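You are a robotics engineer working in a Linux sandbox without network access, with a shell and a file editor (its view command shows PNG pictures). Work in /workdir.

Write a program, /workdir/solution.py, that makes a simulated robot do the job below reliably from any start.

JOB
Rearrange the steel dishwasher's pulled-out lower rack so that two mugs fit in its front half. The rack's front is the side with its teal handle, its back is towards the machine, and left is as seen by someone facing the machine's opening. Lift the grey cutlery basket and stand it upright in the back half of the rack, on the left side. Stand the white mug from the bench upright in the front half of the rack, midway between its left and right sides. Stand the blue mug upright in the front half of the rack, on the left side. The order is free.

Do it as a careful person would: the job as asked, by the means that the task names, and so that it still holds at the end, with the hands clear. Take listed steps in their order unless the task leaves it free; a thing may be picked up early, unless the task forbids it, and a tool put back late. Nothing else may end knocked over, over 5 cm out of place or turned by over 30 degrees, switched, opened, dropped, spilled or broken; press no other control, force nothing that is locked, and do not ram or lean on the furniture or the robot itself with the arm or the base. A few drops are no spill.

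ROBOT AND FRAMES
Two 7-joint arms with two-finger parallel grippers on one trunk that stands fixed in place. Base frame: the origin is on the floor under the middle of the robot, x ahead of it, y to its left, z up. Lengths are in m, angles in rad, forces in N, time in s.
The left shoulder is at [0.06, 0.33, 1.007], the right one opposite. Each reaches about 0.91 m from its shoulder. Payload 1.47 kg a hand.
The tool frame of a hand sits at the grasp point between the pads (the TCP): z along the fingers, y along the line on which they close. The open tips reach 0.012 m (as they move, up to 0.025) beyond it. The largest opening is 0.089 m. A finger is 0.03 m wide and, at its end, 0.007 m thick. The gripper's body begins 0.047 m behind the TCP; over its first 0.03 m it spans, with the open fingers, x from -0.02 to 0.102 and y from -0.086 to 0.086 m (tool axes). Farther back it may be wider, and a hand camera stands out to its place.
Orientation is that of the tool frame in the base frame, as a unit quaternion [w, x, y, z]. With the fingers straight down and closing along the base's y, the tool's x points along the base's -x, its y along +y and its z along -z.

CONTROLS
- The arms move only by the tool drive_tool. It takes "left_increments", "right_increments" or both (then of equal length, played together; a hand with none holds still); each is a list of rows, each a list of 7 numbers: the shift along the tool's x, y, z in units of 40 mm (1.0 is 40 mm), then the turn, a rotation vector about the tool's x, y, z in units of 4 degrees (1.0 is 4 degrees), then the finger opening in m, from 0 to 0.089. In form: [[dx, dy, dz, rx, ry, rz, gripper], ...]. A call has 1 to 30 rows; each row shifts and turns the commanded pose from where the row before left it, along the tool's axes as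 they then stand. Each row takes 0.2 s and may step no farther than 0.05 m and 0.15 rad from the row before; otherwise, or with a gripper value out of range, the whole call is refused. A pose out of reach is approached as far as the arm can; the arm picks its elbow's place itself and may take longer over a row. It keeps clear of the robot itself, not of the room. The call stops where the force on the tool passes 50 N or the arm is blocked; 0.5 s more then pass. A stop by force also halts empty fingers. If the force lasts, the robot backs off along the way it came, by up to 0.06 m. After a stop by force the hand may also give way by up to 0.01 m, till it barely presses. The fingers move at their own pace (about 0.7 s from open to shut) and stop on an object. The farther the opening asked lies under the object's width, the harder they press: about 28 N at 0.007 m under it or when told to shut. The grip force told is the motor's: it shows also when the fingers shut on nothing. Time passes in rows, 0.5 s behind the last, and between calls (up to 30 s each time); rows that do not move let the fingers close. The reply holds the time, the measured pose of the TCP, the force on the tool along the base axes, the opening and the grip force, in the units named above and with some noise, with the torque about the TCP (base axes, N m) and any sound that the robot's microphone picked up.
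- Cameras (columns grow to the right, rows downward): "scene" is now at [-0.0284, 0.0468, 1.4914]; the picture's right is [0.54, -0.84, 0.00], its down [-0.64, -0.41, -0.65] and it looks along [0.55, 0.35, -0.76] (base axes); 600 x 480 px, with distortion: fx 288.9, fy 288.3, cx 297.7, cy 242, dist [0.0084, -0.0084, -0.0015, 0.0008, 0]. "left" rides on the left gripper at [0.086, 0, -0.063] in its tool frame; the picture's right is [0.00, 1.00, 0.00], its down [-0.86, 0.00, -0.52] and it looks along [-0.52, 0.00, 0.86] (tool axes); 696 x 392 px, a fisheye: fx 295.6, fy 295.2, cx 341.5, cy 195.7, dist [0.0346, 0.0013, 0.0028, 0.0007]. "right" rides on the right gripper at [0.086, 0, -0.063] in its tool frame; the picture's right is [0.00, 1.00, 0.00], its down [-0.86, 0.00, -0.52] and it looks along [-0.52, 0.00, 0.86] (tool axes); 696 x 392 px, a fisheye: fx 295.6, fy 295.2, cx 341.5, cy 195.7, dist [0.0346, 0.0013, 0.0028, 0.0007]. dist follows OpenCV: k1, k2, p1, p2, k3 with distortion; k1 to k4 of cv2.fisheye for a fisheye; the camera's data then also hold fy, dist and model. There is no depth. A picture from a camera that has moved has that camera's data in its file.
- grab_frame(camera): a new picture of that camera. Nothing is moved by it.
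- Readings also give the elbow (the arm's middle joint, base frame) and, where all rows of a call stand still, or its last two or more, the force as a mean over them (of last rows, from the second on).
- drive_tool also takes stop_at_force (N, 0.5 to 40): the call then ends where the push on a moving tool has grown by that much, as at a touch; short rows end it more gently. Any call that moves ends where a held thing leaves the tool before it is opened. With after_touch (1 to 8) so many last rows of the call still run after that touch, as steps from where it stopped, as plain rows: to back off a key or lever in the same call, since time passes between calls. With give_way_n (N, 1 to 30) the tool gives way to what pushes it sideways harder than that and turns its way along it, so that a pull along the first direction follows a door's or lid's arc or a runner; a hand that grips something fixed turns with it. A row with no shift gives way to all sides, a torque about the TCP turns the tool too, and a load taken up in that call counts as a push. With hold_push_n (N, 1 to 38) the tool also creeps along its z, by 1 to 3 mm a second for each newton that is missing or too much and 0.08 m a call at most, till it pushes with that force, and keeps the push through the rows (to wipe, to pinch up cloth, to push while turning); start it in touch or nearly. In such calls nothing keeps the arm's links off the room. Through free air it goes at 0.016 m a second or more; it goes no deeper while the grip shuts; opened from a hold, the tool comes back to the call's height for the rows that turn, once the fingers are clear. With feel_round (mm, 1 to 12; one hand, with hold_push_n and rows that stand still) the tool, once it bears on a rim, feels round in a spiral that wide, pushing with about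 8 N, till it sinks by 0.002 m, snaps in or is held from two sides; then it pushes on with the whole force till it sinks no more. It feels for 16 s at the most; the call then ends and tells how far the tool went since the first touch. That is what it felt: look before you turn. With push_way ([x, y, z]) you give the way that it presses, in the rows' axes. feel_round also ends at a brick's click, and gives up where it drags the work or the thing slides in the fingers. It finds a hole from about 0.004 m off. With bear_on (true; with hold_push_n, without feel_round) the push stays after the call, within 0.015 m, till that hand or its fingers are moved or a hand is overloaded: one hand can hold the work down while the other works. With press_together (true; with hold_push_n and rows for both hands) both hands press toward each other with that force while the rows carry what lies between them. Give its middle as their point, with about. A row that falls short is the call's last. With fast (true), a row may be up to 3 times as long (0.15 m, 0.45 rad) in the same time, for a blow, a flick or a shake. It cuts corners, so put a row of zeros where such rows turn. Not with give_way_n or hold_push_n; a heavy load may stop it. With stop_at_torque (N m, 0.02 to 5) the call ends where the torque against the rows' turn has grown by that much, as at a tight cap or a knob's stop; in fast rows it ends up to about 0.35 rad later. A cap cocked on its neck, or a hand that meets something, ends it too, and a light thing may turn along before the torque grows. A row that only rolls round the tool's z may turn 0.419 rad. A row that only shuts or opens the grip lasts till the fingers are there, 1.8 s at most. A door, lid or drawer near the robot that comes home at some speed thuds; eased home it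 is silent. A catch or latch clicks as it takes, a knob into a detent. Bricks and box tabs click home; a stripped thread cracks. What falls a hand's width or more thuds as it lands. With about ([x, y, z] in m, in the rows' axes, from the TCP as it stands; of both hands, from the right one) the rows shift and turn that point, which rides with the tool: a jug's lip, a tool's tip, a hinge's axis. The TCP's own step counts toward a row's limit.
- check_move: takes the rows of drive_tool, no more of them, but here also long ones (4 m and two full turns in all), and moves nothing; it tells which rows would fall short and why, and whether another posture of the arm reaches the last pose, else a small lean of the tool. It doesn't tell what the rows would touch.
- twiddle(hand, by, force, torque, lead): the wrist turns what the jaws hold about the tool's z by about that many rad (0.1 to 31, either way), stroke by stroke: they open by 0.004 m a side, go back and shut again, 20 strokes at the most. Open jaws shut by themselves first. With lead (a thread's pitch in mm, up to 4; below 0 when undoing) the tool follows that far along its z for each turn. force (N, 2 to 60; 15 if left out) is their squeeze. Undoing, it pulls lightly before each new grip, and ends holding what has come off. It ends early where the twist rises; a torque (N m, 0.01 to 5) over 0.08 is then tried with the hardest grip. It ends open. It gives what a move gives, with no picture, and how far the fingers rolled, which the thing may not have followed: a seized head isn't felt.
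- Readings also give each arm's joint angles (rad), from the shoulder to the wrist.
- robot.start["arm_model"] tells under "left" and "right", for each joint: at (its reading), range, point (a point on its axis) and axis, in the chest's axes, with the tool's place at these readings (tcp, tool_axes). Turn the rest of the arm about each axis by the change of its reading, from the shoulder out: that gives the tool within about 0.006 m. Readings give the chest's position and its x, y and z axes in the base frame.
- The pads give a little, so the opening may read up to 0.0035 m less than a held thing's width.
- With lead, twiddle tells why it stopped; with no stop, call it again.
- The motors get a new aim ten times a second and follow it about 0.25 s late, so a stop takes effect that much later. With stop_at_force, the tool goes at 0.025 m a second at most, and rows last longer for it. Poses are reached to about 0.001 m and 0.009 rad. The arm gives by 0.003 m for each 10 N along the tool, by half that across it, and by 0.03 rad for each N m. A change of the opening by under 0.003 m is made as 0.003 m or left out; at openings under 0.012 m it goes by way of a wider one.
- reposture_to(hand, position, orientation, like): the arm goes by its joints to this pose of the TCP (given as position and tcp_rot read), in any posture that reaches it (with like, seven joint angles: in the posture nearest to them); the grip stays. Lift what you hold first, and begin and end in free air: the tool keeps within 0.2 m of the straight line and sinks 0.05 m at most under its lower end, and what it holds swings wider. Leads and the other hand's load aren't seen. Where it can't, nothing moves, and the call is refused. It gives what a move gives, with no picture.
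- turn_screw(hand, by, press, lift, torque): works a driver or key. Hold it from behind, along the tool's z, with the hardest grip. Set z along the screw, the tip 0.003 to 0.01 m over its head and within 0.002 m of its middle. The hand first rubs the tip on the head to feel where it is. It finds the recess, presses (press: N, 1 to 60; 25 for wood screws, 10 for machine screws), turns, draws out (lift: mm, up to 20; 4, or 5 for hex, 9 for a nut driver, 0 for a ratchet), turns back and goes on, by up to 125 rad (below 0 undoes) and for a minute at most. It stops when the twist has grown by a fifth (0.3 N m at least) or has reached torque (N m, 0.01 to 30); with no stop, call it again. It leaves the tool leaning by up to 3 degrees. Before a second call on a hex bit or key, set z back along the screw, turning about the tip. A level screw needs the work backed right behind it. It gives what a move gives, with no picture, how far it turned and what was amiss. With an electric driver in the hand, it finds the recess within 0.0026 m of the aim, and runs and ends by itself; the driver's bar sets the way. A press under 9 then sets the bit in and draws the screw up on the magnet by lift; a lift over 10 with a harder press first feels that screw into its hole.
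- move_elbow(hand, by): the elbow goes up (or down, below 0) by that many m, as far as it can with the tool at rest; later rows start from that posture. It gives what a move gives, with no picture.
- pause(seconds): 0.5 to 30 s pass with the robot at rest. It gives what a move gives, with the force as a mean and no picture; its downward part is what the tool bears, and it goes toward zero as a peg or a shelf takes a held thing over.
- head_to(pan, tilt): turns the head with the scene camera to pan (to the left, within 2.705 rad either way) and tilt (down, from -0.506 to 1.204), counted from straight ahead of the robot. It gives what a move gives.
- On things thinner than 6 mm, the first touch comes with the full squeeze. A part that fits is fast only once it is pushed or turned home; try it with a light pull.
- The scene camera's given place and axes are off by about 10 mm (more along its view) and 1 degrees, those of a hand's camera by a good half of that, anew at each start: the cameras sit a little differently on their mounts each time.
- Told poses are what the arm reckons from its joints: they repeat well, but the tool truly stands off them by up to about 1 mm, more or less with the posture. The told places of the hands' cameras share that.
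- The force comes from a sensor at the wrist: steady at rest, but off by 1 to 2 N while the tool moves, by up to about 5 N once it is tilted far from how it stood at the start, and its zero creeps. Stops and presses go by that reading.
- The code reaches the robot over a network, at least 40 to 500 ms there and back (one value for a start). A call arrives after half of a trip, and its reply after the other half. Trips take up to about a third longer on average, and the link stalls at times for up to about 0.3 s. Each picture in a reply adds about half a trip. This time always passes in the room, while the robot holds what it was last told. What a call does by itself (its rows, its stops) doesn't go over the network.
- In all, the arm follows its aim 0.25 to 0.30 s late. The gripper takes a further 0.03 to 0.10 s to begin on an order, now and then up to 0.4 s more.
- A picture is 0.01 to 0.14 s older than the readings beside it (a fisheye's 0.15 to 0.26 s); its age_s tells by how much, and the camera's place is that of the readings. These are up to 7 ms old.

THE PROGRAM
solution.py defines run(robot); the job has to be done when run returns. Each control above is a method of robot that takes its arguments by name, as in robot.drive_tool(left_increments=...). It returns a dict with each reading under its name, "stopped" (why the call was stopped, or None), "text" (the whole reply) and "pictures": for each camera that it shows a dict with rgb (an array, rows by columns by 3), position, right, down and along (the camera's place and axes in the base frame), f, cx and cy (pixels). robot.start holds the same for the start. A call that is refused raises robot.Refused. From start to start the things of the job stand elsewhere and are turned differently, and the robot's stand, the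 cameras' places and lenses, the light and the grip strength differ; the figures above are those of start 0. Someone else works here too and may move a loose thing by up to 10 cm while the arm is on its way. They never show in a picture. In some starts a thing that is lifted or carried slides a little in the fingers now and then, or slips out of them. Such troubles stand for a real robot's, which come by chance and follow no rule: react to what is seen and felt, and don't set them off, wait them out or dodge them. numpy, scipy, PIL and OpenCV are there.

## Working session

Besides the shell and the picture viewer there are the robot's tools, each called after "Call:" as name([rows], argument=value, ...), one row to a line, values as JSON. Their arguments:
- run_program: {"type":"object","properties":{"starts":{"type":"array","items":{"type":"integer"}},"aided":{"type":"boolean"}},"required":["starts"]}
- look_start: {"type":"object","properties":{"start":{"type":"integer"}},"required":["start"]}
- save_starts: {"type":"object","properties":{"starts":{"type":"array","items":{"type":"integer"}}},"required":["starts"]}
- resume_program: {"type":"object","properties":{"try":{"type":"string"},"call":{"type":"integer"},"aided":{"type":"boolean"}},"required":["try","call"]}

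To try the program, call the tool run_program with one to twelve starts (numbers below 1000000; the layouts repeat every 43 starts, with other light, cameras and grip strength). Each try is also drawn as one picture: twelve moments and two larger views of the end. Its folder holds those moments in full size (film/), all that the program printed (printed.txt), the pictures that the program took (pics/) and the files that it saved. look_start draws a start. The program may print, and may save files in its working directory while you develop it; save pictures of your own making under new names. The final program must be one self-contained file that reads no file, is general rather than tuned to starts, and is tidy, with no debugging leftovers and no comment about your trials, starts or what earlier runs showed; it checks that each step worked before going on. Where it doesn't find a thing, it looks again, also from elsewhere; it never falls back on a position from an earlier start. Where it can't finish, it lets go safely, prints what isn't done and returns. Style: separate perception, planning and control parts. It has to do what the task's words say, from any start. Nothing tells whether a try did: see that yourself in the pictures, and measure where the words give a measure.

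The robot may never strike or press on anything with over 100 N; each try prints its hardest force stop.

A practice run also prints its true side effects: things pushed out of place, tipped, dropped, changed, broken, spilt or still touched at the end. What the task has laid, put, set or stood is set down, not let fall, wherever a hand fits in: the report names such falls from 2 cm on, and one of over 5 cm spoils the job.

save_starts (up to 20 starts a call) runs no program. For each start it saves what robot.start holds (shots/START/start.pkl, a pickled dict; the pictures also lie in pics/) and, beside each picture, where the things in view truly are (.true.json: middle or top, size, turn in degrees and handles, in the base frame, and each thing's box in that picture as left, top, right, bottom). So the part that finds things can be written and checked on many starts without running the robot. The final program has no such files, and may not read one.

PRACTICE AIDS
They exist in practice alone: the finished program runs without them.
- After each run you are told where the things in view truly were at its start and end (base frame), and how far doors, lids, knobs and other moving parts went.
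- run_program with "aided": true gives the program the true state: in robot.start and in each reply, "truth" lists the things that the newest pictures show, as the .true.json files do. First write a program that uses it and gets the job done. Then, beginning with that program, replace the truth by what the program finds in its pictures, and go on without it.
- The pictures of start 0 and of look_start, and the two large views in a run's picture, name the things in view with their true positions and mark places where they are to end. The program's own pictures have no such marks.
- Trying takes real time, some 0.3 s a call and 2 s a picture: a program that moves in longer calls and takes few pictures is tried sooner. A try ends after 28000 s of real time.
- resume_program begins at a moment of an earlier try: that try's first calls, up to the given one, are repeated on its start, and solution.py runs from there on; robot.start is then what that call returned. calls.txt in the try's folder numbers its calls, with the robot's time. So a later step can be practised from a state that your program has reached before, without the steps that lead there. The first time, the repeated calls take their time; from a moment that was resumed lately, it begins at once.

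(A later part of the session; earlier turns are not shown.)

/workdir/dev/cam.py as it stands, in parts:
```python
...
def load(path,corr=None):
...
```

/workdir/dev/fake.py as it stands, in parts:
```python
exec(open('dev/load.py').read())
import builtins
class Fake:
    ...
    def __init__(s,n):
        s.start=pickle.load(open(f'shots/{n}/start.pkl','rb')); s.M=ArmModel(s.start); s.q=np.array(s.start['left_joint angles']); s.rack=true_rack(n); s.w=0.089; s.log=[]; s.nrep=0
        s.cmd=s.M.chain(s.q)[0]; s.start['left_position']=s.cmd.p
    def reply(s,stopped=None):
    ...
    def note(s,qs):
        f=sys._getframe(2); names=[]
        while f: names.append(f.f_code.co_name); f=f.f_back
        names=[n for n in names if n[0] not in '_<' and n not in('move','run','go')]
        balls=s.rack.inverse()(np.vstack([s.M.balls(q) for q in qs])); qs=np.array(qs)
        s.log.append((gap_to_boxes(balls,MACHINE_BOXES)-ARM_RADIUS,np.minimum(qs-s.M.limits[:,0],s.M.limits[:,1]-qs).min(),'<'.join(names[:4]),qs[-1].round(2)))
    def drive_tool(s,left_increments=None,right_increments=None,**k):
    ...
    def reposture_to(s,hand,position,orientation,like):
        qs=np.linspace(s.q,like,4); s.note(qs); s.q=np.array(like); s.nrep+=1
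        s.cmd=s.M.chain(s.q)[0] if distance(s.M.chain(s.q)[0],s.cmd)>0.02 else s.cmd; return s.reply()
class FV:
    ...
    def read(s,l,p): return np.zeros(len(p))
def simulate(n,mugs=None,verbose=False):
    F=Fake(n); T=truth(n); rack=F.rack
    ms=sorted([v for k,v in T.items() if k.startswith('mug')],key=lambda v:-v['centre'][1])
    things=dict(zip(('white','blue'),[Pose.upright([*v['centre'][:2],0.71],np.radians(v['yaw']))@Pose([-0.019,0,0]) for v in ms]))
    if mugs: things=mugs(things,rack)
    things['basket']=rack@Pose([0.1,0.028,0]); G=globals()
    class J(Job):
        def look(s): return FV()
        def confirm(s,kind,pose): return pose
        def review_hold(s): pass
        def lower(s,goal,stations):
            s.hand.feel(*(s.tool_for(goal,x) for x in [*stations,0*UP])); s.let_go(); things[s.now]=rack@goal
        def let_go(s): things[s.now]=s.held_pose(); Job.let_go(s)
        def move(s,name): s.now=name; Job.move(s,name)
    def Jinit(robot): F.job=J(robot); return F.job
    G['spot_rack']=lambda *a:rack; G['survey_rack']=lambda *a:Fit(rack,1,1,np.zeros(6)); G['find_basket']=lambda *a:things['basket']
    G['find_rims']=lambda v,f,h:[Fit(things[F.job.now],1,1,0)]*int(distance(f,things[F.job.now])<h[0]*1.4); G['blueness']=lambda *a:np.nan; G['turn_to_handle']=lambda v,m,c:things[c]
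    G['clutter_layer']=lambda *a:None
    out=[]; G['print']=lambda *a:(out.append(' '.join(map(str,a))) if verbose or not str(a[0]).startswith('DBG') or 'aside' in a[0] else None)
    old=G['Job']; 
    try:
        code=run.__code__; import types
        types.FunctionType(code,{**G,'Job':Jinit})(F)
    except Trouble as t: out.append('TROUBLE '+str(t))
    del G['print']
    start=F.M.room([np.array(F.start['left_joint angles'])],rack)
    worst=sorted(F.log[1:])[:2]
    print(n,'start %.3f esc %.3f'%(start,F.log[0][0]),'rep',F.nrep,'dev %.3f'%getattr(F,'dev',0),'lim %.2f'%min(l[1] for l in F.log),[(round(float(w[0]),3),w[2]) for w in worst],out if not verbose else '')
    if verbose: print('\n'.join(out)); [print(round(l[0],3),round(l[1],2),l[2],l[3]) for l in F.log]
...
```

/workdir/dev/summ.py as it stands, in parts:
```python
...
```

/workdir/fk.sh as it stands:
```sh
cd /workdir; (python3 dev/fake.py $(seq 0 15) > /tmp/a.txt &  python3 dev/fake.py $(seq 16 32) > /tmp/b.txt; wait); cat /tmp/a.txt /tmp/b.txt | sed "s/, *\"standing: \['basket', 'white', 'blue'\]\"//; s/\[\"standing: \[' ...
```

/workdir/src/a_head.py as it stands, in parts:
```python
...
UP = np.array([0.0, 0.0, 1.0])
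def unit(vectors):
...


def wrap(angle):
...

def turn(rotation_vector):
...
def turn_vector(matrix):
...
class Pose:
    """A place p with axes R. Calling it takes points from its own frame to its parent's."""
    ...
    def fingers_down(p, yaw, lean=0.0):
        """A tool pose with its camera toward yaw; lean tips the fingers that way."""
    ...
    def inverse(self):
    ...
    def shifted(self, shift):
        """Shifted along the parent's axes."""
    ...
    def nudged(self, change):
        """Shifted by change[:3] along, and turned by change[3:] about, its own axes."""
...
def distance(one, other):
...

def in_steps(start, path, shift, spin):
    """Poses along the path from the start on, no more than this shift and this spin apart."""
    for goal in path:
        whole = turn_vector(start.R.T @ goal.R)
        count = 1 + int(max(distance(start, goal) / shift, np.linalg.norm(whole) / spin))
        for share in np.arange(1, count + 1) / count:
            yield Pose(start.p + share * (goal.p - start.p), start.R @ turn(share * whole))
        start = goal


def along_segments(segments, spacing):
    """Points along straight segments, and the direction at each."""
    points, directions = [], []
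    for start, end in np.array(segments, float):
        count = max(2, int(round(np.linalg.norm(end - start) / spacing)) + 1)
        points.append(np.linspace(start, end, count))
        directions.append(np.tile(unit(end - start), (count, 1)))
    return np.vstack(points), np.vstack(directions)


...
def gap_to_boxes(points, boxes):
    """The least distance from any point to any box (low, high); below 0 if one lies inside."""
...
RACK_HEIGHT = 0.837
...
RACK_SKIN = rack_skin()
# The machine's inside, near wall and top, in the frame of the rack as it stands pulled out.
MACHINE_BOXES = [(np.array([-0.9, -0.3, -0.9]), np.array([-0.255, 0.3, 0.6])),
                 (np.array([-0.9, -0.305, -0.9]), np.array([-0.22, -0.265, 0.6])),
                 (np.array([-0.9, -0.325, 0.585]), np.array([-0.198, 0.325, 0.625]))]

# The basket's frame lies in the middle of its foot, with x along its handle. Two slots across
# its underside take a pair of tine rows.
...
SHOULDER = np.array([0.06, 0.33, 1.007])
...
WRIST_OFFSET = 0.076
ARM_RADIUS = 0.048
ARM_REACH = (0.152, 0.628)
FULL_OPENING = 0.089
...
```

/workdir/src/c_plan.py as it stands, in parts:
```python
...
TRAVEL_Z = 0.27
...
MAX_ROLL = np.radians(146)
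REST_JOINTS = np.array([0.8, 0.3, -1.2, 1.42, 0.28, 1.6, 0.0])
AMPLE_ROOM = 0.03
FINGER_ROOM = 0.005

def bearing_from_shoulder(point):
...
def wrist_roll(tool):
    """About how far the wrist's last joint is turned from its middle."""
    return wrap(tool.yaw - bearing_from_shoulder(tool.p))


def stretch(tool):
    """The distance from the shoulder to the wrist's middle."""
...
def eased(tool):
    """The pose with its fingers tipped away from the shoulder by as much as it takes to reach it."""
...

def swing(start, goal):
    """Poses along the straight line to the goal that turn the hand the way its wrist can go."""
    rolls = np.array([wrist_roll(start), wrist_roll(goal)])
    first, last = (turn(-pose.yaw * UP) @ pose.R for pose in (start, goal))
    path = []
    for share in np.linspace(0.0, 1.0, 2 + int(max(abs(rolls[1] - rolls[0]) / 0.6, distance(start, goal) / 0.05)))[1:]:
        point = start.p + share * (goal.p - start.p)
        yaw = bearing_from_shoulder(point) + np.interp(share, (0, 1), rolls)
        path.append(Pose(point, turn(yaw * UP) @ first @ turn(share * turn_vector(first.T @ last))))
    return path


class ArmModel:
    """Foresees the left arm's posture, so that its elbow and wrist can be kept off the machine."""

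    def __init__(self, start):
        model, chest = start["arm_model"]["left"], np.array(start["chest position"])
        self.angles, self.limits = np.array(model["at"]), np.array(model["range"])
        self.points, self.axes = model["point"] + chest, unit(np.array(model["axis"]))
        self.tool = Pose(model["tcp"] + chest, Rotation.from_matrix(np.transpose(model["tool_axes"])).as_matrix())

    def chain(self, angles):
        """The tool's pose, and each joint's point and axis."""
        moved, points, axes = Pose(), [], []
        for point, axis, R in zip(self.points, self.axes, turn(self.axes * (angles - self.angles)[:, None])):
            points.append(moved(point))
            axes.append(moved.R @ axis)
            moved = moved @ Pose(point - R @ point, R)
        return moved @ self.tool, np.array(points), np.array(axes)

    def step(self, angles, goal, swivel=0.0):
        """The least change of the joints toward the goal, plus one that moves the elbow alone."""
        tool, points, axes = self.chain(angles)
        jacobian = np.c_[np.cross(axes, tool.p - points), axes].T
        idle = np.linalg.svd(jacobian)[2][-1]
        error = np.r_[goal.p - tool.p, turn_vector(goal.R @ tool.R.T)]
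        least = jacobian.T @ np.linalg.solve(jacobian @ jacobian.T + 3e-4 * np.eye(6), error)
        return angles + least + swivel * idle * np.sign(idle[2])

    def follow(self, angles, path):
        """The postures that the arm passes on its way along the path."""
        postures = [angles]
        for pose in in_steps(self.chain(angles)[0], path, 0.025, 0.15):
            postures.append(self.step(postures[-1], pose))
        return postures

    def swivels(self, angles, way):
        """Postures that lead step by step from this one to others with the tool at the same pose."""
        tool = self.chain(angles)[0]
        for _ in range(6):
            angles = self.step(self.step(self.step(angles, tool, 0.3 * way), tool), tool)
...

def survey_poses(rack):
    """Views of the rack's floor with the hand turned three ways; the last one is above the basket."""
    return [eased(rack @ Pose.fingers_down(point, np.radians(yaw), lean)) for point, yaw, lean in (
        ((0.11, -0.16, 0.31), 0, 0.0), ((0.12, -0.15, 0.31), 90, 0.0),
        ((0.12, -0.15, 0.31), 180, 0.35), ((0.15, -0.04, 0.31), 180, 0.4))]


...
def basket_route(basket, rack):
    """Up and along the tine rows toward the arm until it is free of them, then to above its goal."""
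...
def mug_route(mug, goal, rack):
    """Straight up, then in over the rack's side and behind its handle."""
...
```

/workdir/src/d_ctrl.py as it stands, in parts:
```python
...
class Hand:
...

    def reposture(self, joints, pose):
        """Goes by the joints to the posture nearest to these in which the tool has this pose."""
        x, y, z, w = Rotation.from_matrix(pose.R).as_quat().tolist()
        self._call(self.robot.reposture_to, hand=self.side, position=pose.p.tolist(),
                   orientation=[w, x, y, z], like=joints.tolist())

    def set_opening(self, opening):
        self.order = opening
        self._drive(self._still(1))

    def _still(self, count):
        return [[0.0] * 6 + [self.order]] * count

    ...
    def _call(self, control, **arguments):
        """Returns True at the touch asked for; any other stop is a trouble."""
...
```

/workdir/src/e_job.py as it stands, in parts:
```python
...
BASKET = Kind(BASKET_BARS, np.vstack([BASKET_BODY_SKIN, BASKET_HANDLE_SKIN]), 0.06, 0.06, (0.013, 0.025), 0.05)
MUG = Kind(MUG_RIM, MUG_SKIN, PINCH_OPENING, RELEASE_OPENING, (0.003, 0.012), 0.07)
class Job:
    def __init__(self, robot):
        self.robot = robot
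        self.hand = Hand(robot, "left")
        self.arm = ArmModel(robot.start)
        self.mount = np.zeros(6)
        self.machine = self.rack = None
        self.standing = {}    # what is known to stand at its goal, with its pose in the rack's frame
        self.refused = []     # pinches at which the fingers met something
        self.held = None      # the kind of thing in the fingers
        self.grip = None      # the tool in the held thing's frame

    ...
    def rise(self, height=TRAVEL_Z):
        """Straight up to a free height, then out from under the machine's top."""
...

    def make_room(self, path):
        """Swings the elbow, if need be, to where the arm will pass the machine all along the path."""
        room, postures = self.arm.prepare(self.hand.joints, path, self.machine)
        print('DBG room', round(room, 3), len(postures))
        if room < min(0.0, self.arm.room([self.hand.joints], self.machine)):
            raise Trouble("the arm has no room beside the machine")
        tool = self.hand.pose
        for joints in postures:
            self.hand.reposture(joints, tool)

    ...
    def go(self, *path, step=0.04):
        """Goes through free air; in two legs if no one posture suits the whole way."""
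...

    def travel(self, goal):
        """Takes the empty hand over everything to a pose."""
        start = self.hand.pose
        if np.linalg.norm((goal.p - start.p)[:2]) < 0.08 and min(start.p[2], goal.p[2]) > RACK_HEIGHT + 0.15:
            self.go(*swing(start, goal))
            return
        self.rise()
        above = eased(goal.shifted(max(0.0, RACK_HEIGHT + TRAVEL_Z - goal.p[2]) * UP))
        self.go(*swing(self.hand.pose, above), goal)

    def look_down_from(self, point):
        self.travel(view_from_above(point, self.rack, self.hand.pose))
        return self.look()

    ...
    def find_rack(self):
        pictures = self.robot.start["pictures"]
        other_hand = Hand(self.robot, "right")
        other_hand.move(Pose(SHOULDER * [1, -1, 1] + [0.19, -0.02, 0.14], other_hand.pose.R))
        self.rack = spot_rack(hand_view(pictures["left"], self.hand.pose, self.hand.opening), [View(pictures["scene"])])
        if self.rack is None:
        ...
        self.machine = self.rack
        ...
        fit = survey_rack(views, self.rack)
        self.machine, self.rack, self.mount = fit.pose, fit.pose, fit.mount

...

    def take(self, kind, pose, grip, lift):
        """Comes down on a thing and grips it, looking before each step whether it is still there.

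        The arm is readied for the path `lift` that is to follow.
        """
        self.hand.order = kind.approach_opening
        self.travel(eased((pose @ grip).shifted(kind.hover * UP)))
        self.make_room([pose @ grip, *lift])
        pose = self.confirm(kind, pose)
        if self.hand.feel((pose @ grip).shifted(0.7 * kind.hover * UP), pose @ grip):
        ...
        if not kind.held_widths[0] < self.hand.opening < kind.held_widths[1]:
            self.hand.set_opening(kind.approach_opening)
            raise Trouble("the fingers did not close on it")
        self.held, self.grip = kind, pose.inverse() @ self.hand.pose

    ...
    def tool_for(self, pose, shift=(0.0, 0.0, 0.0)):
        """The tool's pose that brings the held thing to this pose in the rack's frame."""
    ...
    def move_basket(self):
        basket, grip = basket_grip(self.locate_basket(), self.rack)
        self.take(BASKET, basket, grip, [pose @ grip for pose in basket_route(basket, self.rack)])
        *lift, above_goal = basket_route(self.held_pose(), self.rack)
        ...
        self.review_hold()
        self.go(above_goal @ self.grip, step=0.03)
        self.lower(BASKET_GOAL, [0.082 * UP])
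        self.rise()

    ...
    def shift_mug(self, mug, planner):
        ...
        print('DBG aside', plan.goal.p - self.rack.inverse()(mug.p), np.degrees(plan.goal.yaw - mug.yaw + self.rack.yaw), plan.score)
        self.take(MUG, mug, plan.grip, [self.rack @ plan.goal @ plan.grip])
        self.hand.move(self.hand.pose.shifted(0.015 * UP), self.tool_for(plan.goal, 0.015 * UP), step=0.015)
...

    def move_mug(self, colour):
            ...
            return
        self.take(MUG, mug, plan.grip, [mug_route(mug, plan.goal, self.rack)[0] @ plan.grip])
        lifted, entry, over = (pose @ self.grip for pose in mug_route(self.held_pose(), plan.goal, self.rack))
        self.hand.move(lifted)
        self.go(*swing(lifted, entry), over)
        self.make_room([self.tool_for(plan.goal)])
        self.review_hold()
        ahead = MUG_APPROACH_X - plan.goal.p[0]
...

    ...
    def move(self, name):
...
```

```bash
cd /workdir && cp -r src /tmp/src_pinv && python3 - <<'EOF'
p='src/c_plan.py'; s=open(p).read()
old=s[s.index('class ArmModel:'):s.index('def survey_poses')]
new='''class ArmModel:
    """Works out postures of the left arm in which its elbow keeps off the machine."""

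    def __init__(self, start):
        model, chest = start["arm_model"]["left"], np.array(start["chest position"])
        self.angles, self.limits = np.array(model["at"]), np.array(model["range"])
        self.points, self.axes = model["point"] + chest, unit(np.array(model["axis"]))
        self.tool = Pose(model["tcp"] + chest, Rotation.from_matrix(np.transpose(model["tool_axes"])).as_matrix())

    def chain(self, angles):
        """The tool's pose, and a point on each joint's axis."""
        moved, points = Pose(), []
        for point, R in zip(self.points, turn(self.axes * (angles - self.angles)[:, None])):
            points.append(moved(point))
            moved = moved @ Pose(point - R @ point, R)
        return moved @ self.tool, np.array(points)

    def posture(self, goal):
        """The joint angles that put the tool at the goal with the elbow up and swung to the right."""
        def misses(angles):
            tool, points = self.chain(angles)
            line = unit(points[5] - SHOULDER)
            elbow_plane = unit(np.cross(points[3] - SHOULDER, line))
            return np.r_[5 * (tool.p - goal.p), turn_vector(goal.R.T @ tool.R), 0.1 * (elbow_plane[2] - ELBOW_SWING)]

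        guess = REST_JOINTS + [-bearing_from_shoulder(goal.p), 0, 0, 0, 0, 0, wrist_roll(goal)]
        low, high = (self.limits + [0.05, -0.05]).T
        return least_squares(misses, np.clip(guess, low, high), bounds=(low, high), xtol=1e-4).x


'''
s=s.replace(old,new)
s=s.replace('''AMPLE_ROOM = 0.03
''','''ELBOW_SWING = 0.42
''')
s=s.replace('''int(max(abs(rolls[1] - rolls[0]) / 0.6, distance(start, goal) / 0.05))''','''int(distance(start, goal) / 0.15)''')
open(p,'w').write(s)
EOF
cat > dev/t14.py <<'EOF'
exec(open('dev/load.py').read())
s=pickle.load(open(f'shots/1/start.pkl','rb')); M=ArmModel(s)
for az in (-40,0,55):
 for r,z in ((0.22,0.795),(0.22,1.05),(0.3,1.1),(0.45,1.1),(0.6,1.1),(0.68,0.8)):
  for roll in (-140,0,140):
    a=np.radians(az); T=Pose.fingers_down(SHOULDER*[1,1,0]+[r*np.cos(a),r*np.sin(a),z],a+np.radians(roll)); t0=time.time(); q=M.posture(T); t,P=M.chain(q)
    if roll==0 or az==0: print(az,r,z,roll,q.round(2),round(distance(t,T),4),P[3].round(2),round(stretch(T),3),round(time.time()-t0,2))
EOF
python3 dev/t14.py
```

```text
-40 0.22 0.795 0 [ 3.    0.91 -2.01  3.02  1.05  0.97 -0.7 ] 0.0012 [-0.15  0.25  1.2 ] 0.148 0.02
-40 0.22 1.05 0 [-0.22 -1.12  0.49  2.48  0.44  1.72 -0.62] 0.0 [-0.17  0.25  1.18] 0.324 0.03
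-40 0.3 1.1 0 [-0.32 -0.82  0.61  2.17  0.44  1.68 -0.51] 0.0 [-0.11  0.24  1.24] 0.407 0.04
-40 0.45 1.1 0 [-0.85 -0.46  1.23  1.74  0.43  1.57 -0.36] 0.0 [0.02 0.21 1.28] 0.505 0.03
-40 0.6 1.1 0 [ 1.12  0.62 -0.81  0.93  0.44  1.73 -0.2 ] 0.0 [0.18 0.17 1.22] 0.625 0.01
-40 0.68 0.8 0 [ 1.    1.   -0.53  1.12  0.48  1.14 -0.22] 0.0 [0.23 0.12 1.13] 0.605 0.02
0 0.22 0.795 -140 [ 2.62  0.66 -2.39  3.07  0.7   0.71 -2.9 ] 0.0 [-0.05  0.22  1.26] 0.148 0.02
0 0.22 0.795 0 [ 2.62  0.66 -2.39  3.07  0.7   0.71 -0.45] 0.0 [-0.05  0.22  1.26] 0.148 0.02
0 0.22 0.795 140 [ 2.62  0.66 -2.39  3.07  0.7   0.71  1.99] 0.0 [-0.05  0.22  1.26] 0.148 0.02
0 0.22 1.05 -140 [-0.84 -1.08  0.46  2.48  0.4   1.69 -3.  ] 0.0 [-0.08  0.14  1.19] 0.324 0.02
0 0.22 1.05 0 [-0.91 -1.12  0.49  2.48  0.44  1.72 -0.62] 0.0 [-0.07  0.12  1.18] 0.324 0.03
0 0.22 1.05 140 [-0.91 -1.12  0.49  2.48  0.44  1.72  1.83] 0.0 [-0.07  0.12  1.18] 0.324 0.03
0 0.3 1.1 -140 [-1.02 -0.82  0.61  2.17  0.44  1.68 -2.96] 0.0 [-0.01  0.16  1.24] 0.407 0.04
0 0.3 1.1 0 [-1.01 -0.82  0.61  2.17  0.44  1.68 -0.51] 0.0 [-0.01  0.16  1.24] 0.407 0.03
0 0.3 1.1 140 [-1.02 -0.82  0.61  2.17  0.44  1.68  1.93] 0.0 [-0.01  0.16  1.24] 0.407 0.03
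0 0.45 1.1 -140 [-1.54 -0.46  1.22  1.74  0.43  1.57 -2.8 ] 0.0 [0.11 0.21 1.28] 0.505 0.05
0 0.45 1.1 0 [-1.54 -0.46  1.22  1.74  0.43  1.57 -0.36] 0.0 [0.11 0.21 1.28] 0.505 0.04
0 0.45 1.1 140 [-1.54 -0.46  1.22  1.74  0.43  1.57  2.09] 0.0 [0.11 0.21 1.28] 0.505 0.04
0 0.6 1.1 -140 [ 0.43  0.62 -0.81  0.94  0.44  1.73 -2.65] 0.0 [0.26 0.28 1.22] 0.625 0.01
0 0.6 1.1 0 [ 0.43  0.62 -0.81  0.94  0.44  1.73 -0.2 ] 0.0 [0.26 0.28 1.22] 0.625 0.01
0 0.6 1.1 140 [ 0.43  0.62 -0.81  0.94  0.44  1.73  2.24] 0.0 [0.26 0.28 1.22] 0.625 0.01
0 0.68 0.8 -140 [ 0.3   1.   -0.53  1.12  0.48  1.14 -2.66] 0.0 [0.33 0.27 1.13] 0.605 0.01
0 0.68 0.8 0 [ 0.3   1.   -0.53  1.12  0.48  1.14 -0.22] 0.0 [0.33 0.27 1.13] 0.605 0.01
0 0.68 0.8 140 [ 0.3   1.   -0.52  1.12  0.48  1.14  2.22] 0.0 [0.33 0.27 1.13] 0.605 0.01
55 0.22 0.795 0 [ 1.66  0.66 -2.39  3.07  0.7   0.71 -0.45] 0.0 [0.08 0.18 1.26] 0.148 0.02
55 0.22 1.05 0 [-1.87 -1.12  0.49  2.48  0.44  1.72 -0.62] 0.0 [0.16 0.11 1.18] 0.324 0.03
55 0.3 1.1 0 [-1.97 -0.82  0.61  2.17  0.44  1.68 -0.51] 0.0 [0.16 0.17 1.24] 0.407 0.04
55 0.45 1.1 0 [-2.5  -0.46  1.22  1.74  0.43  1.57 -0.36] 0.0 [0.18 0.3  1.28] 0.505 0.04
55 0.6 1.1 0 [-0.53  0.62 -0.81  0.94  0.44  1.73 -0.2 ] 0.0 [0.21 0.46 1.22] 0.625 0.01
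55 0.68 0.8 0 [-0.66  1.   -0.52  1.12  0.48  1.14 -0.22] 0.0 [0.26 0.52 1.13] 0.605 0.01
```

```bash
cd /workdir && python3 - <<'EOF'
p='src/c_plan.py'; s=open(p).read()
s=s.replace('''            line = unit(points[5] - SHOULDER)
            elbow_plane = unit(np.cross(points[3] - SHOULDER, line))
            return np.r_[5 * (tool.p - goal.p), turn_vector(goal.R.T @ tool.R), 0.1 * (elbow_plane[2] - ELBOW_SWING)]
''','''            swung = (points[3] - SHOULDER) @ unit(np.cross(points[5] - SHOULDER, UP))
            return np.r_[5 * (tool.p - goal.p), turn_vector(goal.R.T @ tool.R), 0.2 * (swung - ELBOW_SWING)]
''')
s=s.replace('''        low, high = (self.limits + [0.05, -0.05]).T
''','''        low, high = (self.limits + [0.05, -0.05]).T
        low[1] = 0.1
''')
s=s.replace('ELBOW_SWING = 0.42','ELBOW_SWING = 0.085')
s=s.replace('REST_JOINTS = np.array([0.8, 0.3, -1.2, 1.42, 0.28, 1.6, 0.0])','USUAL_JOINTS = np.array([1.2, 0.3, -1.2, 1.5, 0.3, 1.6, -0.2])')
s=s.replace('guess = REST_JOINTS','guess = USUAL_JOINTS')
open(p,'w').write(s)
p='src/e_job.py'; s=open(p).read()
old=s[s.index('    def make_room('):s.index('    def travel(')]
new='''    def go(self, *path):
        """Goes through free air by the joints, which keeps the elbow where it is wanted."""
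        for pose in path:
            self.hand.reposture(self.arm.posture(pose), pose)

    def rest(self):
        """Takes the empty hand up and clear of everything."""
        self.rise()
        self.go(REST)

'''
s=s.replace(old,new)
s=s.replace('''        self.go(*swing(self.hand.pose, above), goal)
''','''        self.go(*swing(self.hand.pose, above))
        if distance(above, goal) > 0.002:
            self.hand.move(goal)
''')
s=s.replace('''    def take(self, kind, pose, grip, lift):
        """Comes down on a thing and grips it, looking before each step whether it is still there.

        The arm is readied for the path `lift` that is to follow.
        """''','''    def take(self, kind, pose, grip):
        """Comes down on a thing and grips it, looking before each step whether it is still there."""''')
s=s.replace('''        self.make_room([pose @ grip, *lift])
''','')
s=s.replace('''self.take(BASKET, basket, grip, [pose @ grip for pose in basket_route(basket, self.rack)])''','self.take(BASKET, basket, grip)')
s=s.replace('''        self.go(above_goal @ self.grip, step=0.03)
''','''        self.hand.move(above_goal @ self.grip, step=0.03)
''')
s=s.replace('''self.take(MUG, mug, plan.grip, [self.rack @ plan.goal @ plan.grip])''','self.take(MUG, mug, plan.grip)')
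s=s.replace('''self.take(MUG, mug, plan.grip, [mug_route(mug, plan.goal, self.rack)[0] @ plan.grip])''','self.take(MUG, mug, plan.grip)')
s=s.replace('''        self.make_room([self.tool_for(plan.goal)])
''','')
s=s.replace('''        self.hand.order = kind.approach_opening
''','''        self.hand.set_opening(kind.approach_opening)
''')
s=s.replace("self.machine = self.rack = None","self.rack = None").replace("        self.machine = self.rack\n","").replace("self.machine, self.rack, self.mount = fit.pose, fit.pose, fit.mount","self.rack, self.mount = fit.pose, fit.mount")
open(p,'w').write(s)
p='src/c_plan.py'; s=open(p).read()
s=s.replace('''ELBOW_SWING =''','''REST = Pose.fingers_down((0.53, 0.45, 1.15), 0.25)
ELBOW_SWING =''')
open(p,'w').write(s)
p='src/a_head.py'; s=open(p).read()
old=s[s.index("# The machine's inside"):s.index("# The basket's frame")]
s=s.replace(old,'\n').replace('ARM_RADIUS = 0.048\n','')
open(p,'w').write(s)
open('dev/room.py','w').write(old+'''ARM_RADIUS=0.048
class Arm2(ArmModel):
    def full(self, angles):
        moved, points, axes = Pose(), [], []
        for point, axis, R in zip(self.points, self.axes, turn(self.axes * (angles - self.angles)[:, None])):
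            points.append(moved(point)); axes.append(moved.R @ axis)
            moved = moved @ Pose(point - R @ point, R)
        return moved @ self.tool, np.array(points), np.array(axes)
    def step(self, angles, goal):
        tool, points, axes = self.full(angles)
        jacobian = np.c_[np.cross(axes, tool.p - points), axes].T
        error = np.r_[goal.p - tool.p, turn_vector(goal.R @ tool.R.T)]
        return angles + jacobian.T @ np.linalg.solve(jacobian @ jacobian.T + 3e-4 * np.eye(6), error)
    def balls(self, angles):
        tool, points, axes = self.full(angles)
        elbow, wrist = points[3], points[5]
        bend = wrist + ((elbow - wrist) @ axes[4]) * axes[4]
        forearm = [elbow, elbow + 0.088 * axes[3], bend + 0.088 * axes[3] - 0.06 * axes[4], bend - 0.17 * axes[4],
                   wrist + 0.058 * axes[5], wrist, tool([0, 0, -0.28]), tool([0, 0, -0.1])]
        return along_segments([(bend, wrist), *zip(forearm, forearm[1:])], 0.04)[0]
    def room(self, postures, machine):
        return gap_to_boxes(machine.inverse()(np.vstack([self.balls(angles) for angles in postures])), MACHINE_BOXES) - ARM_RADIUS
''')
p='dev/fake.py'; s=open(p).read()
s=s.replace("import builtins","exec(open('dev/room.py').read())").replace("s.M=ArmModel(s.start)","s.M=Arm2(s.start)")
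s=s.replace("qs=np.linspace(s.q,like,4); s.note(qs); s.q=np.array(like); s.nrep+=1","""qs=np.linspace(s.q,like,9); s.note(qs[1:]); s.q=np.array(like); s.nrep+=1
        T=[s.M.chain(q)[0] for q in qs]; s.sink=max(getattr(s,'sink',0),min(T[0].p[2],T[-1].p[2])-min(t.p[2] for t in T)); s.miss=max(getattr(s,'miss',0),np.linalg.norm(T[-1].p-position))
        if s.job.held: s.dev=max(getattr(s,'dev',0),max(np.linalg.norm(t.p-l) for t,l in zip(T,np.linspace(T[0].p,T[-1].p,9)))); s.tilt=max(getattr(s,'tilt',0),max(np.pi-t.tilt for t in T))""")
s=s.replace("s.cmd=s.M.chain(s.q)[0] if distance(s.M.chain(s.q)[0],s.cmd)>0.02 else s.cmd","s.cmd=s.M.chain(s.q)[0]")
s=s.replace("qs=np.array(qs)\n","qs=np.array(qs); s.neck=min(getattr(s,'neck',1),min(np.linalg.norm(s.M.chain(q)[1][3][:2]) for q in qs))\n")
s=s.replace("'dev %.3f'%getattr(F,'dev',0),","'dev %.3f tilt %.2f sink %.3f miss %.3f neck %.2f'%(F.dev,F.tilt,F.sink,F.miss,F.neck),")
open(p,'w').write(s)
EOF
time bash fk.sh
```

```text
0 start 0.002 esc 0.002 rep 42 dev 0.067 tilt 0.12 sink 0.030 miss 0.000 neck 0.21 lim 0.25 [(0.027, 'reposture<rest<find_rack'), (0.042, 'set_opening<let_go<let_go<lower')] ['DBG aside [0. 0. 0.] -60.00000000000001 -0.020943951023931952']
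1 start -0.009 esc -0.009 rep 32 dev 0.027 tilt 0.08 sink 0.061 miss 0.000 neck 0.15 lim 0.35 [(0.007, 'reposture<rest<find_rack'), (0.059, 'move_basket')] ok
2 start 0.067 esc 0.026 rep 33 dev 0.045 tilt 0.08 sink 0.031 miss 0.000 neck 0.08 lim 0.34 [(0.059, 'move_basket'), (0.062, 'feel<lower<move_basket')] ok
3 start 0.032 esc 0.031 rep 31 dev 0.043 tilt 0.10 sink 0.037 miss 0.000 neck 0.16 lim 0.38 [(0.039, 'reposture<rest<find_rack'), (0.097, 'feel<take<move_mug')] ok
4 start 0.027 esc 0.024 rep 31 dev 0.024 tilt 0.08 sink 0.037 miss 0.000 neck 0.16 lim 0.35 [(0.01, 'reposture<rest<find_rack'), (0.059, 'move_basket')] ok
5 start 0.031 esc 0.025 rep 31 dev 0.023 tilt 0.08 sink 0.037 miss 0.000 neck 0.18 lim 0.34 [(0.011, 'reposture<rest<find_rack'), (0.059, 'move_basket')] ok
6 start 0.026 esc 0.023 rep 31 dev 0.024 tilt 0.08 sink 0.037 miss 0.000 neck 0.18 lim 0.35 [(0.01, 'reposture<rest<find_rack'), (0.059, 'move_basket')] ok
7 start 0.030 esc 0.030 rep 33 dev 0.082 tilt 0.15 sink 0.037 miss 0.000 neck 0.18 lim 0.59 [(0.081, 'reposture<rest<find_rack'), (0.095, 'move_basket')] ok
8 start -0.009 esc -0.009 rep 31 dev 0.024 tilt 0.10 sink 0.041 miss 0.000 neck 0.21 lim 0.19 [(0.051, 'reposture<rest<find_rack'), (0.072, 'move_basket')] ok
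9 start 0.002 esc 0.002 rep 32 dev 0.024 tilt 0.08 sink 0.050 miss 0.000 neck 0.21 lim 0.32 [(0.007, 'reposture<rest<find_rack'), (0.059, 'move_basket')] ok
10 start 0.094 esc 0.043 rep 31 dev 0.070 tilt 0.13 sink 0.050 miss 0.000 neck 0.19 lim 0.22 [(0.09, 'move_basket'), (0.093, 'feel<lower<move_basket')] ok
11 start -0.006 esc -0.006 rep 30 dev 0.106 tilt 0.37 sink 0.105 miss 0.000 neck 0.21 lim 0.28 [(0.007, 'reposture<rest<find_rack'), (0.059, 'move_basket')] ok
12 start 0.009 esc 0.009 rep 31 dev 0.043 tilt 0.10 sink 0.050 miss 0.000 neck 0.16 lim 0.38 [(0.038, 'reposture<rest<find_rack'), (0.098, 'move_basket')] ok
13 start -0.016 esc -0.016 rep 31 dev 0.024 tilt 0.08 sink 0.057 miss 0.000 neck 0.19 lim 0.30 [(0.005, 'reposture<rest<find_rack'), (0.059, 'move_basket')] ok
14 start -0.006 esc -0.006 rep 31 dev 0.024 tilt 0.10 sink 0.034 miss 0.000 neck 0.23 lim 0.10 [(0.045, 'reposture<rest<find_rack'), (0.073, 'move_basket')] ok
15 start 0.059 esc 0.017 rep 32 dev 0.024 tilt 0.08 sink 0.043 miss 0.000 neck 0.16 lim 0.35 [(0.059, 'move_basket'), (0.062, 'feel<lower<move_basket')] ok
16 start 0.006 esc 0.006 rep 32 dev 0.025 tilt 0.08 sink 0.048 miss 0.000 neck 0.18 lim 0.06 [(0.009, 'reposture<rest<find_rack'), (0.059, 'move_basket')] ok
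17 start -0.010 esc -0.010 rep 41 dev 0.071 tilt 0.13 sink 0.085 miss 0.000 neck 0.20 lim 0.56 [(-0.001, 'rise<look<inspect_mug'), (0.023, 'reposture<look<inspect_mug')] ['DBG aside [0. 0. 0.] -60.00000000000001 -0.020943951023931952']
18 start 0.117 esc 0.008 rep 31 dev 0.063 tilt 0.12 sink 0.051 miss 0.000 neck 0.21 lim 0.29 [(0.059, 'move_basket'), (0.062, 'feel<lower<move_basket')] ok
19 start 0.046 esc 0.046 rep 33 dev 0.011 tilt 0.12 sink 0.055 miss 0.000 neck 0.18 lim 0.05 [(0.091, 'move_basket'), (0.094, 'feel<lower<move_basket')] ok
20 start -0.012 esc -0.012 rep 31 dev 0.024 tilt 0.08 sink 0.061 miss 0.000 neck 0.21 lim 0.30 [(0.005, 'reposture<rest<find_rack'), (0.059, 'move_basket')] ok
21 start 0.003 esc 0.003 rep 31 dev 0.043 tilt 0.10 sink 0.055 miss 0.000 neck 0.17 lim 0.38 [(0.037, 'reposture<rest<find_rack'), (0.098, 'move_basket')] ok
22 start -0.013 esc -0.013 rep 30 dev 0.070 tilt 0.13 sink 0.025 miss 0.000 neck 0.22 lim 0.13 [(0.033, 'reposture<rest<find_rack'), (0.09, 'move_basket')] ok
23 start -0.012 esc -0.012 rep 31 dev 0.024 tilt 0.08 sink 0.061 miss 0.000 neck 0.21 lim 0.24 [(0.007, 'reposture<rest<find_rack'), (0.059, 'move_basket')] ok
24 start 0.030 esc 0.030 rep 31 dev 0.082 tilt 0.15 sink 0.037 miss 0.000 neck 0.20 lim 0.46 [(0.081, 'reposture<rest<find_rack'), (0.095, 'move_basket')] ok
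25 start -0.004 esc -0.004 rep 31 dev 0.025 tilt 0.08 sink 0.056 miss 0.000 neck 0.17 lim 0.34 [(0.007, 'reposture<rest<find_rack'), (0.059, 'move_basket')] ok
26 start -0.018 esc -0.018 rep 30 dev 0.024 tilt 0.08 sink 0.051 miss 0.000 neck 0.20 lim 0.26 [(0.004, 'reposture<rest<find_rack'), (0.059, 'move_basket')] ok
27 start -0.016 esc -0.016 rep 31 dev 0.024 tilt 0.08 sink 0.059 miss 0.000 neck 0.18 lim 0.34 [(0.006, 'reposture<rest<find_rack'), (0.059, 'move_basket')] ok
28 start 0.030 esc 0.024 rep 31 dev 0.024 tilt 0.08 sink 0.037 miss 0.000 neck 0.14 lim 0.34 [(0.01, 'reposture<rest<find_rack'), (0.059, 'move_basket')] ok
29 start -0.012 esc -0.012 rep 40 dev 0.022 tilt 0.08 sink 0.061 miss 0.000 neck 0.21 lim 0.13 [(0.007, 'reposture<rest<find_rack'), (0.059, 'move_basket')] ['DBG aside [0. 0. 0.] -30.00000000000001 -0.010471975511965976']
30 start -0.003 esc -0.003 rep 31 dev 0.042 tilt 0.09 sink 0.042 miss 0.000 neck 0.17 lim 0.51 [(-0.01, 'reposture<rest<find_rack'), (0.068, 'set_opening<take<move_mug')] ok
31 start 0.042 esc 0.042 rep 32 dev 0.130 tilt 0.12 sink 0.046 miss 0.000 neck 0.08 lim 0.02 [(0.091, 'move_basket'), (0.094, 'feel<lower<move_basket')] ok
32 start -0.012 esc -0.012 rep 32 dev 0.068 tilt 0.12 sink 0.050 miss 0.000 neck 0.21 lim 0.56 [(0.027, 'reposture<rest<find_rack'), (0.09, 'move_basket')] ok
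real	0m41.473s
user	1m20.324s
sys	0m0.388s
```

```bash
cd /workdir && python3 - <<'EOF'
p='src/c_plan.py'; s=open(p).read()
old=s[s.index('def swing('):s.index('class ArmModel:')]
s=s.replace(old,'')
s=s.replace('REST = Pose.fingers_down((0.53, 0.45, 1.15), 0.25)','REST_POINT = np.array([0.52, 0.45, 1.15])')
open(p,'w').write(s)
p='src/e_job.py'; s=open(p).read()
old=s[s.index('    def go('):s.index('    def look_down_from(')]
new='''    def go(self, goal):
        """Goes straight through free air. Before each leg the elbow is swung back to where it
        belongs and the wrist is rolled as the goal asks."""
        roll = self.arm.posture(goal)[6]
        for legs in range(1 + int(distance(self.hand.pose, goal) / 0.22), 0, -1):
            joints = self.arm.posture(self.hand.pose)
            rolled = self.hand.pose.nudged([0, 0, 0, 0, 0, joints[6] - roll])
            self.hand.reposture(np.r_[joints[:6], roll], rolled)
            self.hand.move(between(rolled, goal, 1 / legs))

    def rest(self):
        """Takes the empty hand up and clear of everything."""
        self.rise()
        self.hand.move(Pose.fingers_down(REST_POINT, bearing_from_shoulder(REST_POINT) + wrist_roll(self.hand.pose)))

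    def travel(self, goal):
        """Takes the empty hand over everything to a pose."""
        start = self.hand.pose
        if np.linalg.norm((goal.p - start.p)[:2]) > 0.08 or min(start.p[2], goal.p[2]) < RACK_HEIGHT + 0.2:
            self.rise()
            self.go(eased(goal.shifted(max(0.0, RACK_HEIGHT + TRAVEL_Z - goal.p[2]) * UP)))
        if distance(self.hand.pose, goal) > 0.003:
            self.go(goal)

'''
s=s.replace(old,new)
s=s.replace('''        self.go(*swing(lifted, entry), over)
''','''        self.go(entry)
        self.go(over)
''')
open(p,'w').write(s)
p='src/a_head.py'; s=open(p).read()
old=s[s.index('def in_steps('):s.index('def along_segments')]
new='''def between(start, goal, share):
    return Pose(start.p + share * (goal.p - start.p), start.R @ turn(share * turn_vector(start.R.T @ goal.R)))


def in_steps(start, path, shift, spin):
    """Poses along the path from the start on, no more than this shift and this spin apart."""
    for goal in path:
        count = 1 + int(max(distance(start, goal) / shift, np.linalg.norm(turn_vector(start.R.T @ goal.R)) / spin))
        yield from (between(start, goal, share) for share in np.arange(1, count + 1) / count)
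        start = goal


'''
s=s.replace(old,new); open(p,'w').write(s)
p='src/d_ctrl.py'; s=open(p).read()
old=s[s.index('    def reposture('):s.index('    def set_opening')]
new='''    def reposture(self, joints):
        """Changes the posture with the tool in place: swings the elbow in steps, and rolls the wrist."""
        start, first = self.pose, self.joints
        rolled = start.nudged([0, 0, 0, 0, 0, first[6] - joints[6]])
        x, y, z, w = Rotation.from_matrix(pose.R).as_quat().tolist()

'''
open(p,'w').write(s)
EOF
python3 - <<'EOF'
import pickle,numpy as np
s=pickle.load(open('/workdir/shots/1/start.pkl','rb')); m=s['arm_model']['left']; print(np.array(m['axis'])[6], np.array(m['tool_axes'])[2])
EOF
```

```text
[1.e-04 1.e-04 1.e+00] [-1.e-04 -1.e-04 -1.e+00]
```

```bash
cd /workdir && python3 - <<'EOF'
p='src/d_ctrl.py'; s=open(p).read()
old=s[s.index('    def reposture('):s.index('    def set_opening')]
new='''    def swing_elbow(self, joints):
        """Brings the arm step by step into this posture while the tool keeps its pose."""
        pose, start = self.pose, self.joints
        for like in np.linspace(start, joints, int(abs(joints - start).max() / 0.4 + 1.5))[1:]:
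            self._reposture(pose, like)

    def roll_wrist(self, angle):
        """Turns the last joint alone to this angle."""
        change = angle - self.joints[6]
        if abs(change) > 0.2:
            self._reposture(self.pose.nudged([0, 0, 0, 0, 0, -change]), np.r_[self.joints[:6], angle])

'''
s=s.replace(old,new)
s=s.replace('''    def _still(self''','''    def _reposture(self, pose, like):
        x, y, z, w = Rotation.from_matrix(pose.R).as_quat().tolist()
        self._call(self.robot.reposture_to, hand=self.side, position=pose.p.tolist(),
                   orientation=[w, x, y, z], like=like.tolist())

    def _still(self''')
open(p,'w').write(s)
p='src/e_job.py'; s=open(p).read()
s=s.replace('''            joints = self.arm.posture(self.hand.pose)
            rolled = self.hand.pose.nudged([0, 0, 0, 0, 0, joints[6] - roll])
            self.hand.reposture(np.r_[joints[:6], roll], rolled)
            self.hand.move(between(rolled, goal, 1 / legs))
''','''            self.hand.swing_elbow(self.arm.posture(self.hand.pose))
            self.hand.roll_wrist(roll)
            self.hand.move(between(self.hand.pose, goal, 1 / legs))
''')
open(p,'w').write(s)
p='src/c_plan.py'; s=open(p).read()
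s=s.replace("return wrap(tool.yaw - bearing_from_shoulder(tool.p))","return wrap(tool.yaw - bearing_from_shoulder(tool.p) - 0.3)").replace("0.3, 1.6, -0.2])","0.3, 1.6, 0.0])")
open(p,'w').write(s)
p='dev/fake.py'; s=open(p).read()
s=s.replace("        qs=np.linspace(s.q,like,9);","""        w,x,y,z=orientation; P=Pose(position,Rotation.from_quat([x,y,z,w]).as_matrix()); like=np.array(like)
        for _ in range(30): like=s.M.step(like,P)
        qs=np.linspace(s.q,like,9);""")
s=s.replace("if s.job.held: s.dev","if s.job.held or not hasattr(s,'dev'): s.dev")
open(p,'w').write(s)
EOF
time bash fk.sh
```

```text
0 start 0.002 esc 0.002 rep 46 dev 0.022 tilt 0.02 sink 0.069 miss 0.000 neck 0.18 lim 0.42 [(-0.057, 'swing_elbow<look<inspect_mug'), (-0.027, 'move_mug')] ['DBG aside [0. 0. 0.] -60.00000000000001 -0.020943951023931952']
1 start -0.009 esc -0.009 rep 38 dev 0.005 tilt 0.01 sink 0.013 miss 0.000 neck 0.11 lim -0.26 [(-0.021, 'swing_elbow<look<inspect_mug'), (0.003, 'set_opening<let_go<let_go<lower')] ok
2 start 0.067 esc 0.055 rep 43 dev 0.005 tilt 0.01 sink 0.022 miss 0.000 neck 0.12 lim -0.31 [(-0.014, 'swing_elbow<look<inspect_mug'), (0.005, 'set_opening<let_go<let_go<lower')] ok
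3 start 0.032 esc 0.031 rep 36 dev 0.006 tilt 0.01 sink 0.007 miss 0.000 neck 0.17 lim 0.08 [(-0.011, 'swing_elbow<look<inspect_mug'), (0.015, 'feel<lower<move_mug')] ok
4 start 0.027 esc 0.024 rep 30 dev 0.006 tilt 0.01 sink 0.006 miss 0.000 neck 0.18 lim 0.29 [(-0.021, 'swing_elbow<look<inspect_mug'), (0.002, 'set_opening<let_go<let_go<lower')] ok
5 start 0.031 esc 0.025 rep 34 dev 0.003 tilt 0.01 sink 0.007 miss 0.000 neck 0.19 lim 0.20 [(-0.02, 'swing_elbow<look<inspect_mug'), (0.004, 'set_opening<let_go<let_go<lower')] ok
6 start 0.026 esc 0.023 rep 33 dev 0.005 tilt 0.01 sink 0.006 miss 0.000 neck 0.19 lim 0.21 [(-0.021, 'swing_elbow<look<inspect_mug'), (0.002, 'set_opening<let_go<let_go<lower')] ok
7 start 0.030 esc 0.030 rep 35 dev 0.017 tilt 0.02 sink 0.008 miss 0.000 neck 0.18 lim 0.54 [(-0.003, 'swing_elbow<look<inspect_mug'), (0.016, 'feel<lower<move_mug')] ok
8 start -0.009 esc -0.009 rep 45 dev 0.003 tilt 0.00 sink 0.005 miss 0.000 neck 0.18 lim 0.17 [(0.036, 'swing_elbow<travel<locate_basket<move_basket'), (0.037, 'swing_elbow<look<inspect_mug')] ok
9 start 0.002 esc 0.002 rep 33 dev 0.009 tilt 0.02 sink 0.006 miss 0.000 neck 0.19 lim 0.19 [(-0.02, 'swing_elbow<look<inspect_mug'), (0.004, 'set_opening<let_go<let_go<lower')] ok
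10 start 0.094 esc 0.069 rep 34 dev 0.046 tilt 0.15 sink 0.046 miss 0.000 neck 0.18 lim 0.45 [(-0.037, 'move_mug'), (-0.033, 'swing_elbow<look<inspect_mug')] ok
11 start -0.006 esc -0.006 rep 32 dev 0.005 tilt 0.01 sink 0.006 miss 0.000 neck 0.19 lim 0.24 [(-0.019, 'swing_elbow<look<inspect_mug'), (0.005, 'set_opening<let_go<let_go<lower')] ok
12 start 0.009 esc 0.009 rep 36 dev 0.007 tilt 0.01 sink 0.006 miss 0.000 neck 0.17 lim 0.05 [(-0.013, 'swing_elbow<look<inspect_mug'), (0.021, 'move_mug')] ok
13 start -0.016 esc -0.016 rep 32 dev 0.004 tilt 0.01 sink 0.006 miss 0.000 neck 0.19 lim 0.14 [(-0.02, 'swing_elbow<look<inspect_mug'), (0.003, 'set_opening<let_go<let_go<lower')] ok
14 start -0.006 esc -0.006 rep 43 dev 0.003 tilt 0.01 sink 0.005 miss 0.000 neck 0.18 lim 0.09 [(0.033, 'swing_elbow<travel<locate_basket<move_basket'), (0.034, 'swing_elbow<look<inspect_mug')] ok
15 start 0.059 esc 0.045 rep 33 dev 0.006 tilt 0.01 sink 0.005 miss 0.000 neck 0.18 lim 0.29 [(-0.017, 'swing_elbow<look<inspect_mug'), (0.002, 'set_opening<let_go<let_go<lower')] ok
16 start 0.006 esc 0.006 rep 34 dev 0.006 tilt 0.01 sink 0.007 miss 0.000 neck 0.19 lim 0.01 [(-0.025, 'swing_elbow<look<inspect_mug'), (0.0, 'move_mug')] ok
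17 start -0.010 esc -0.010 rep 38 dev 0.024 tilt 0.02 sink 0.089 miss 0.000 neck 0.18 lim 0.46 [(-0.048, 'look<inspect_mug<check_mug'), (-0.021, 'swing_elbow<look<locate_mug')] ['DBG aside [0. 0. 0.] -60.00000000000001 -0.020943951023931952']
18 start 0.117 esc 0.056 rep 34 dev 0.005 tilt 0.01 sink 0.007 miss 0.000 neck 0.17 lim 0.22 [(-0.031, 'swing_elbow<look<inspect_mug'), (-0.015, 'move_mug')] ok
19 start 0.046 esc 0.046 rep 37 dev 0.002 tilt 0.00 sink 0.005 miss 0.000 neck 0.13 lim -0.11 [(0.09, 'move_basket'), (0.092, 'feel<lower<move_basket')] ok
20 start -0.012 esc -0.012 rep 34 dev 0.004 tilt 0.01 sink 0.006 miss 0.000 neck 0.19 lim 0.23 [(-0.016, 'swing_elbow<look<inspect_mug'), (0.005, 'set_opening<let_go<let_go<lower')] ok
21 start 0.003 esc 0.003 rep 35 dev 0.006 tilt 0.01 sink 0.007 miss 0.000 neck 0.17 lim 0.12 [(-0.011, 'swing_elbow<look<inspect_mug'), (0.016, 'feel<lower<move_mug')] ok
22 start -0.013 esc -0.013 rep 32 dev 0.024 tilt 0.08 sink 0.024 miss 0.000 neck 0.18 lim -0.04 [(-0.055, 'swing_elbow<look<inspect_mug'), (-0.021, 'move_mug')] ok
23 start -0.012 esc -0.012 rep 36 dev 0.009 tilt 0.02 sink 0.005 miss 0.000 neck 0.19 lim 0.00 [(-0.021, 'swing_elbow<look<inspect_mug'), (0.002, 'set_opening<let_go<let_go<lower')] ok
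24 start 0.030 esc 0.030 rep 35 dev 0.015 tilt 0.02 sink 0.008 miss 0.000 neck 0.17 lim 0.46 [(-0.002, 'swing_elbow<look<inspect_mug'), (0.016, 'move_mug')] ok
25 start -0.004 esc -0.004 rep 36 dev 0.003 tilt 0.01 sink 0.005 miss 0.000 neck 0.17 lim 0.07 [(-0.021, 'swing_elbow<look<inspect_mug'), (0.003, 'set_opening<let_go<let_go<lower')] ok
26 start -0.018 esc -0.018 rep 36 dev 0.004 tilt 0.01 sink 0.007 miss 0.000 neck 0.17 lim 0.17 [(-0.035, 'swing_elbow<look<inspect_mug'), (-0.015, 'move_mug')] ok
27 start -0.016 esc -0.016 rep 31 dev 0.003 tilt 0.01 sink 0.005 miss 0.000 neck 0.19 lim 0.13 [(-0.02, 'swing_elbow<look<inspect_mug'), (0.003, 'set_opening<let_go<let_go<lower')] ok
28 start 0.030 esc 0.024 rep 35 dev 0.008 tilt 0.02 sink 0.006 miss 0.000 neck 0.16 lim -0.16 [(-0.019, 'swing_elbow<look<inspect_mug'), (0.005, 'set_opening<let_go<let_go<lower')] ok
29 start -0.012 esc -0.012 rep 33 dev 0.005 tilt 0.01 sink 0.010 miss 0.000 neck 0.17 lim -0.12 [(-0.045, 'swing_elbow<look<inspect_mug'), (-0.005, 'move_mug')] ok
30 start -0.003 esc -0.003 rep 37 dev 0.008 tilt 0.01 sink 0.005 miss 0.000 neck 0.18 lim 0.26 [(-0.054, 'swing_elbow<look<inspect_mug'), (-0.036, 'move_mug')] ok
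31 start 0.042 esc 0.042 rep 36 dev 0.004 tilt 0.01 sink 0.005 miss 0.000 neck 0.13 lim -0.23 [(0.09, 'move_basket'), (0.092, 'feel<lower<move_basket')] ok
32 start -0.012 esc -0.012 rep 34 dev 0.004 tilt 0.01 sink 0.008 miss 0.000 neck 0.18 lim 0.44 [(-0.046, 'swing_elbow<look<inspect_mug'), (-0.015, 'move_mug')] ok
real	0m58.347s
user	1m52.647s
sys	0m0.459s
```

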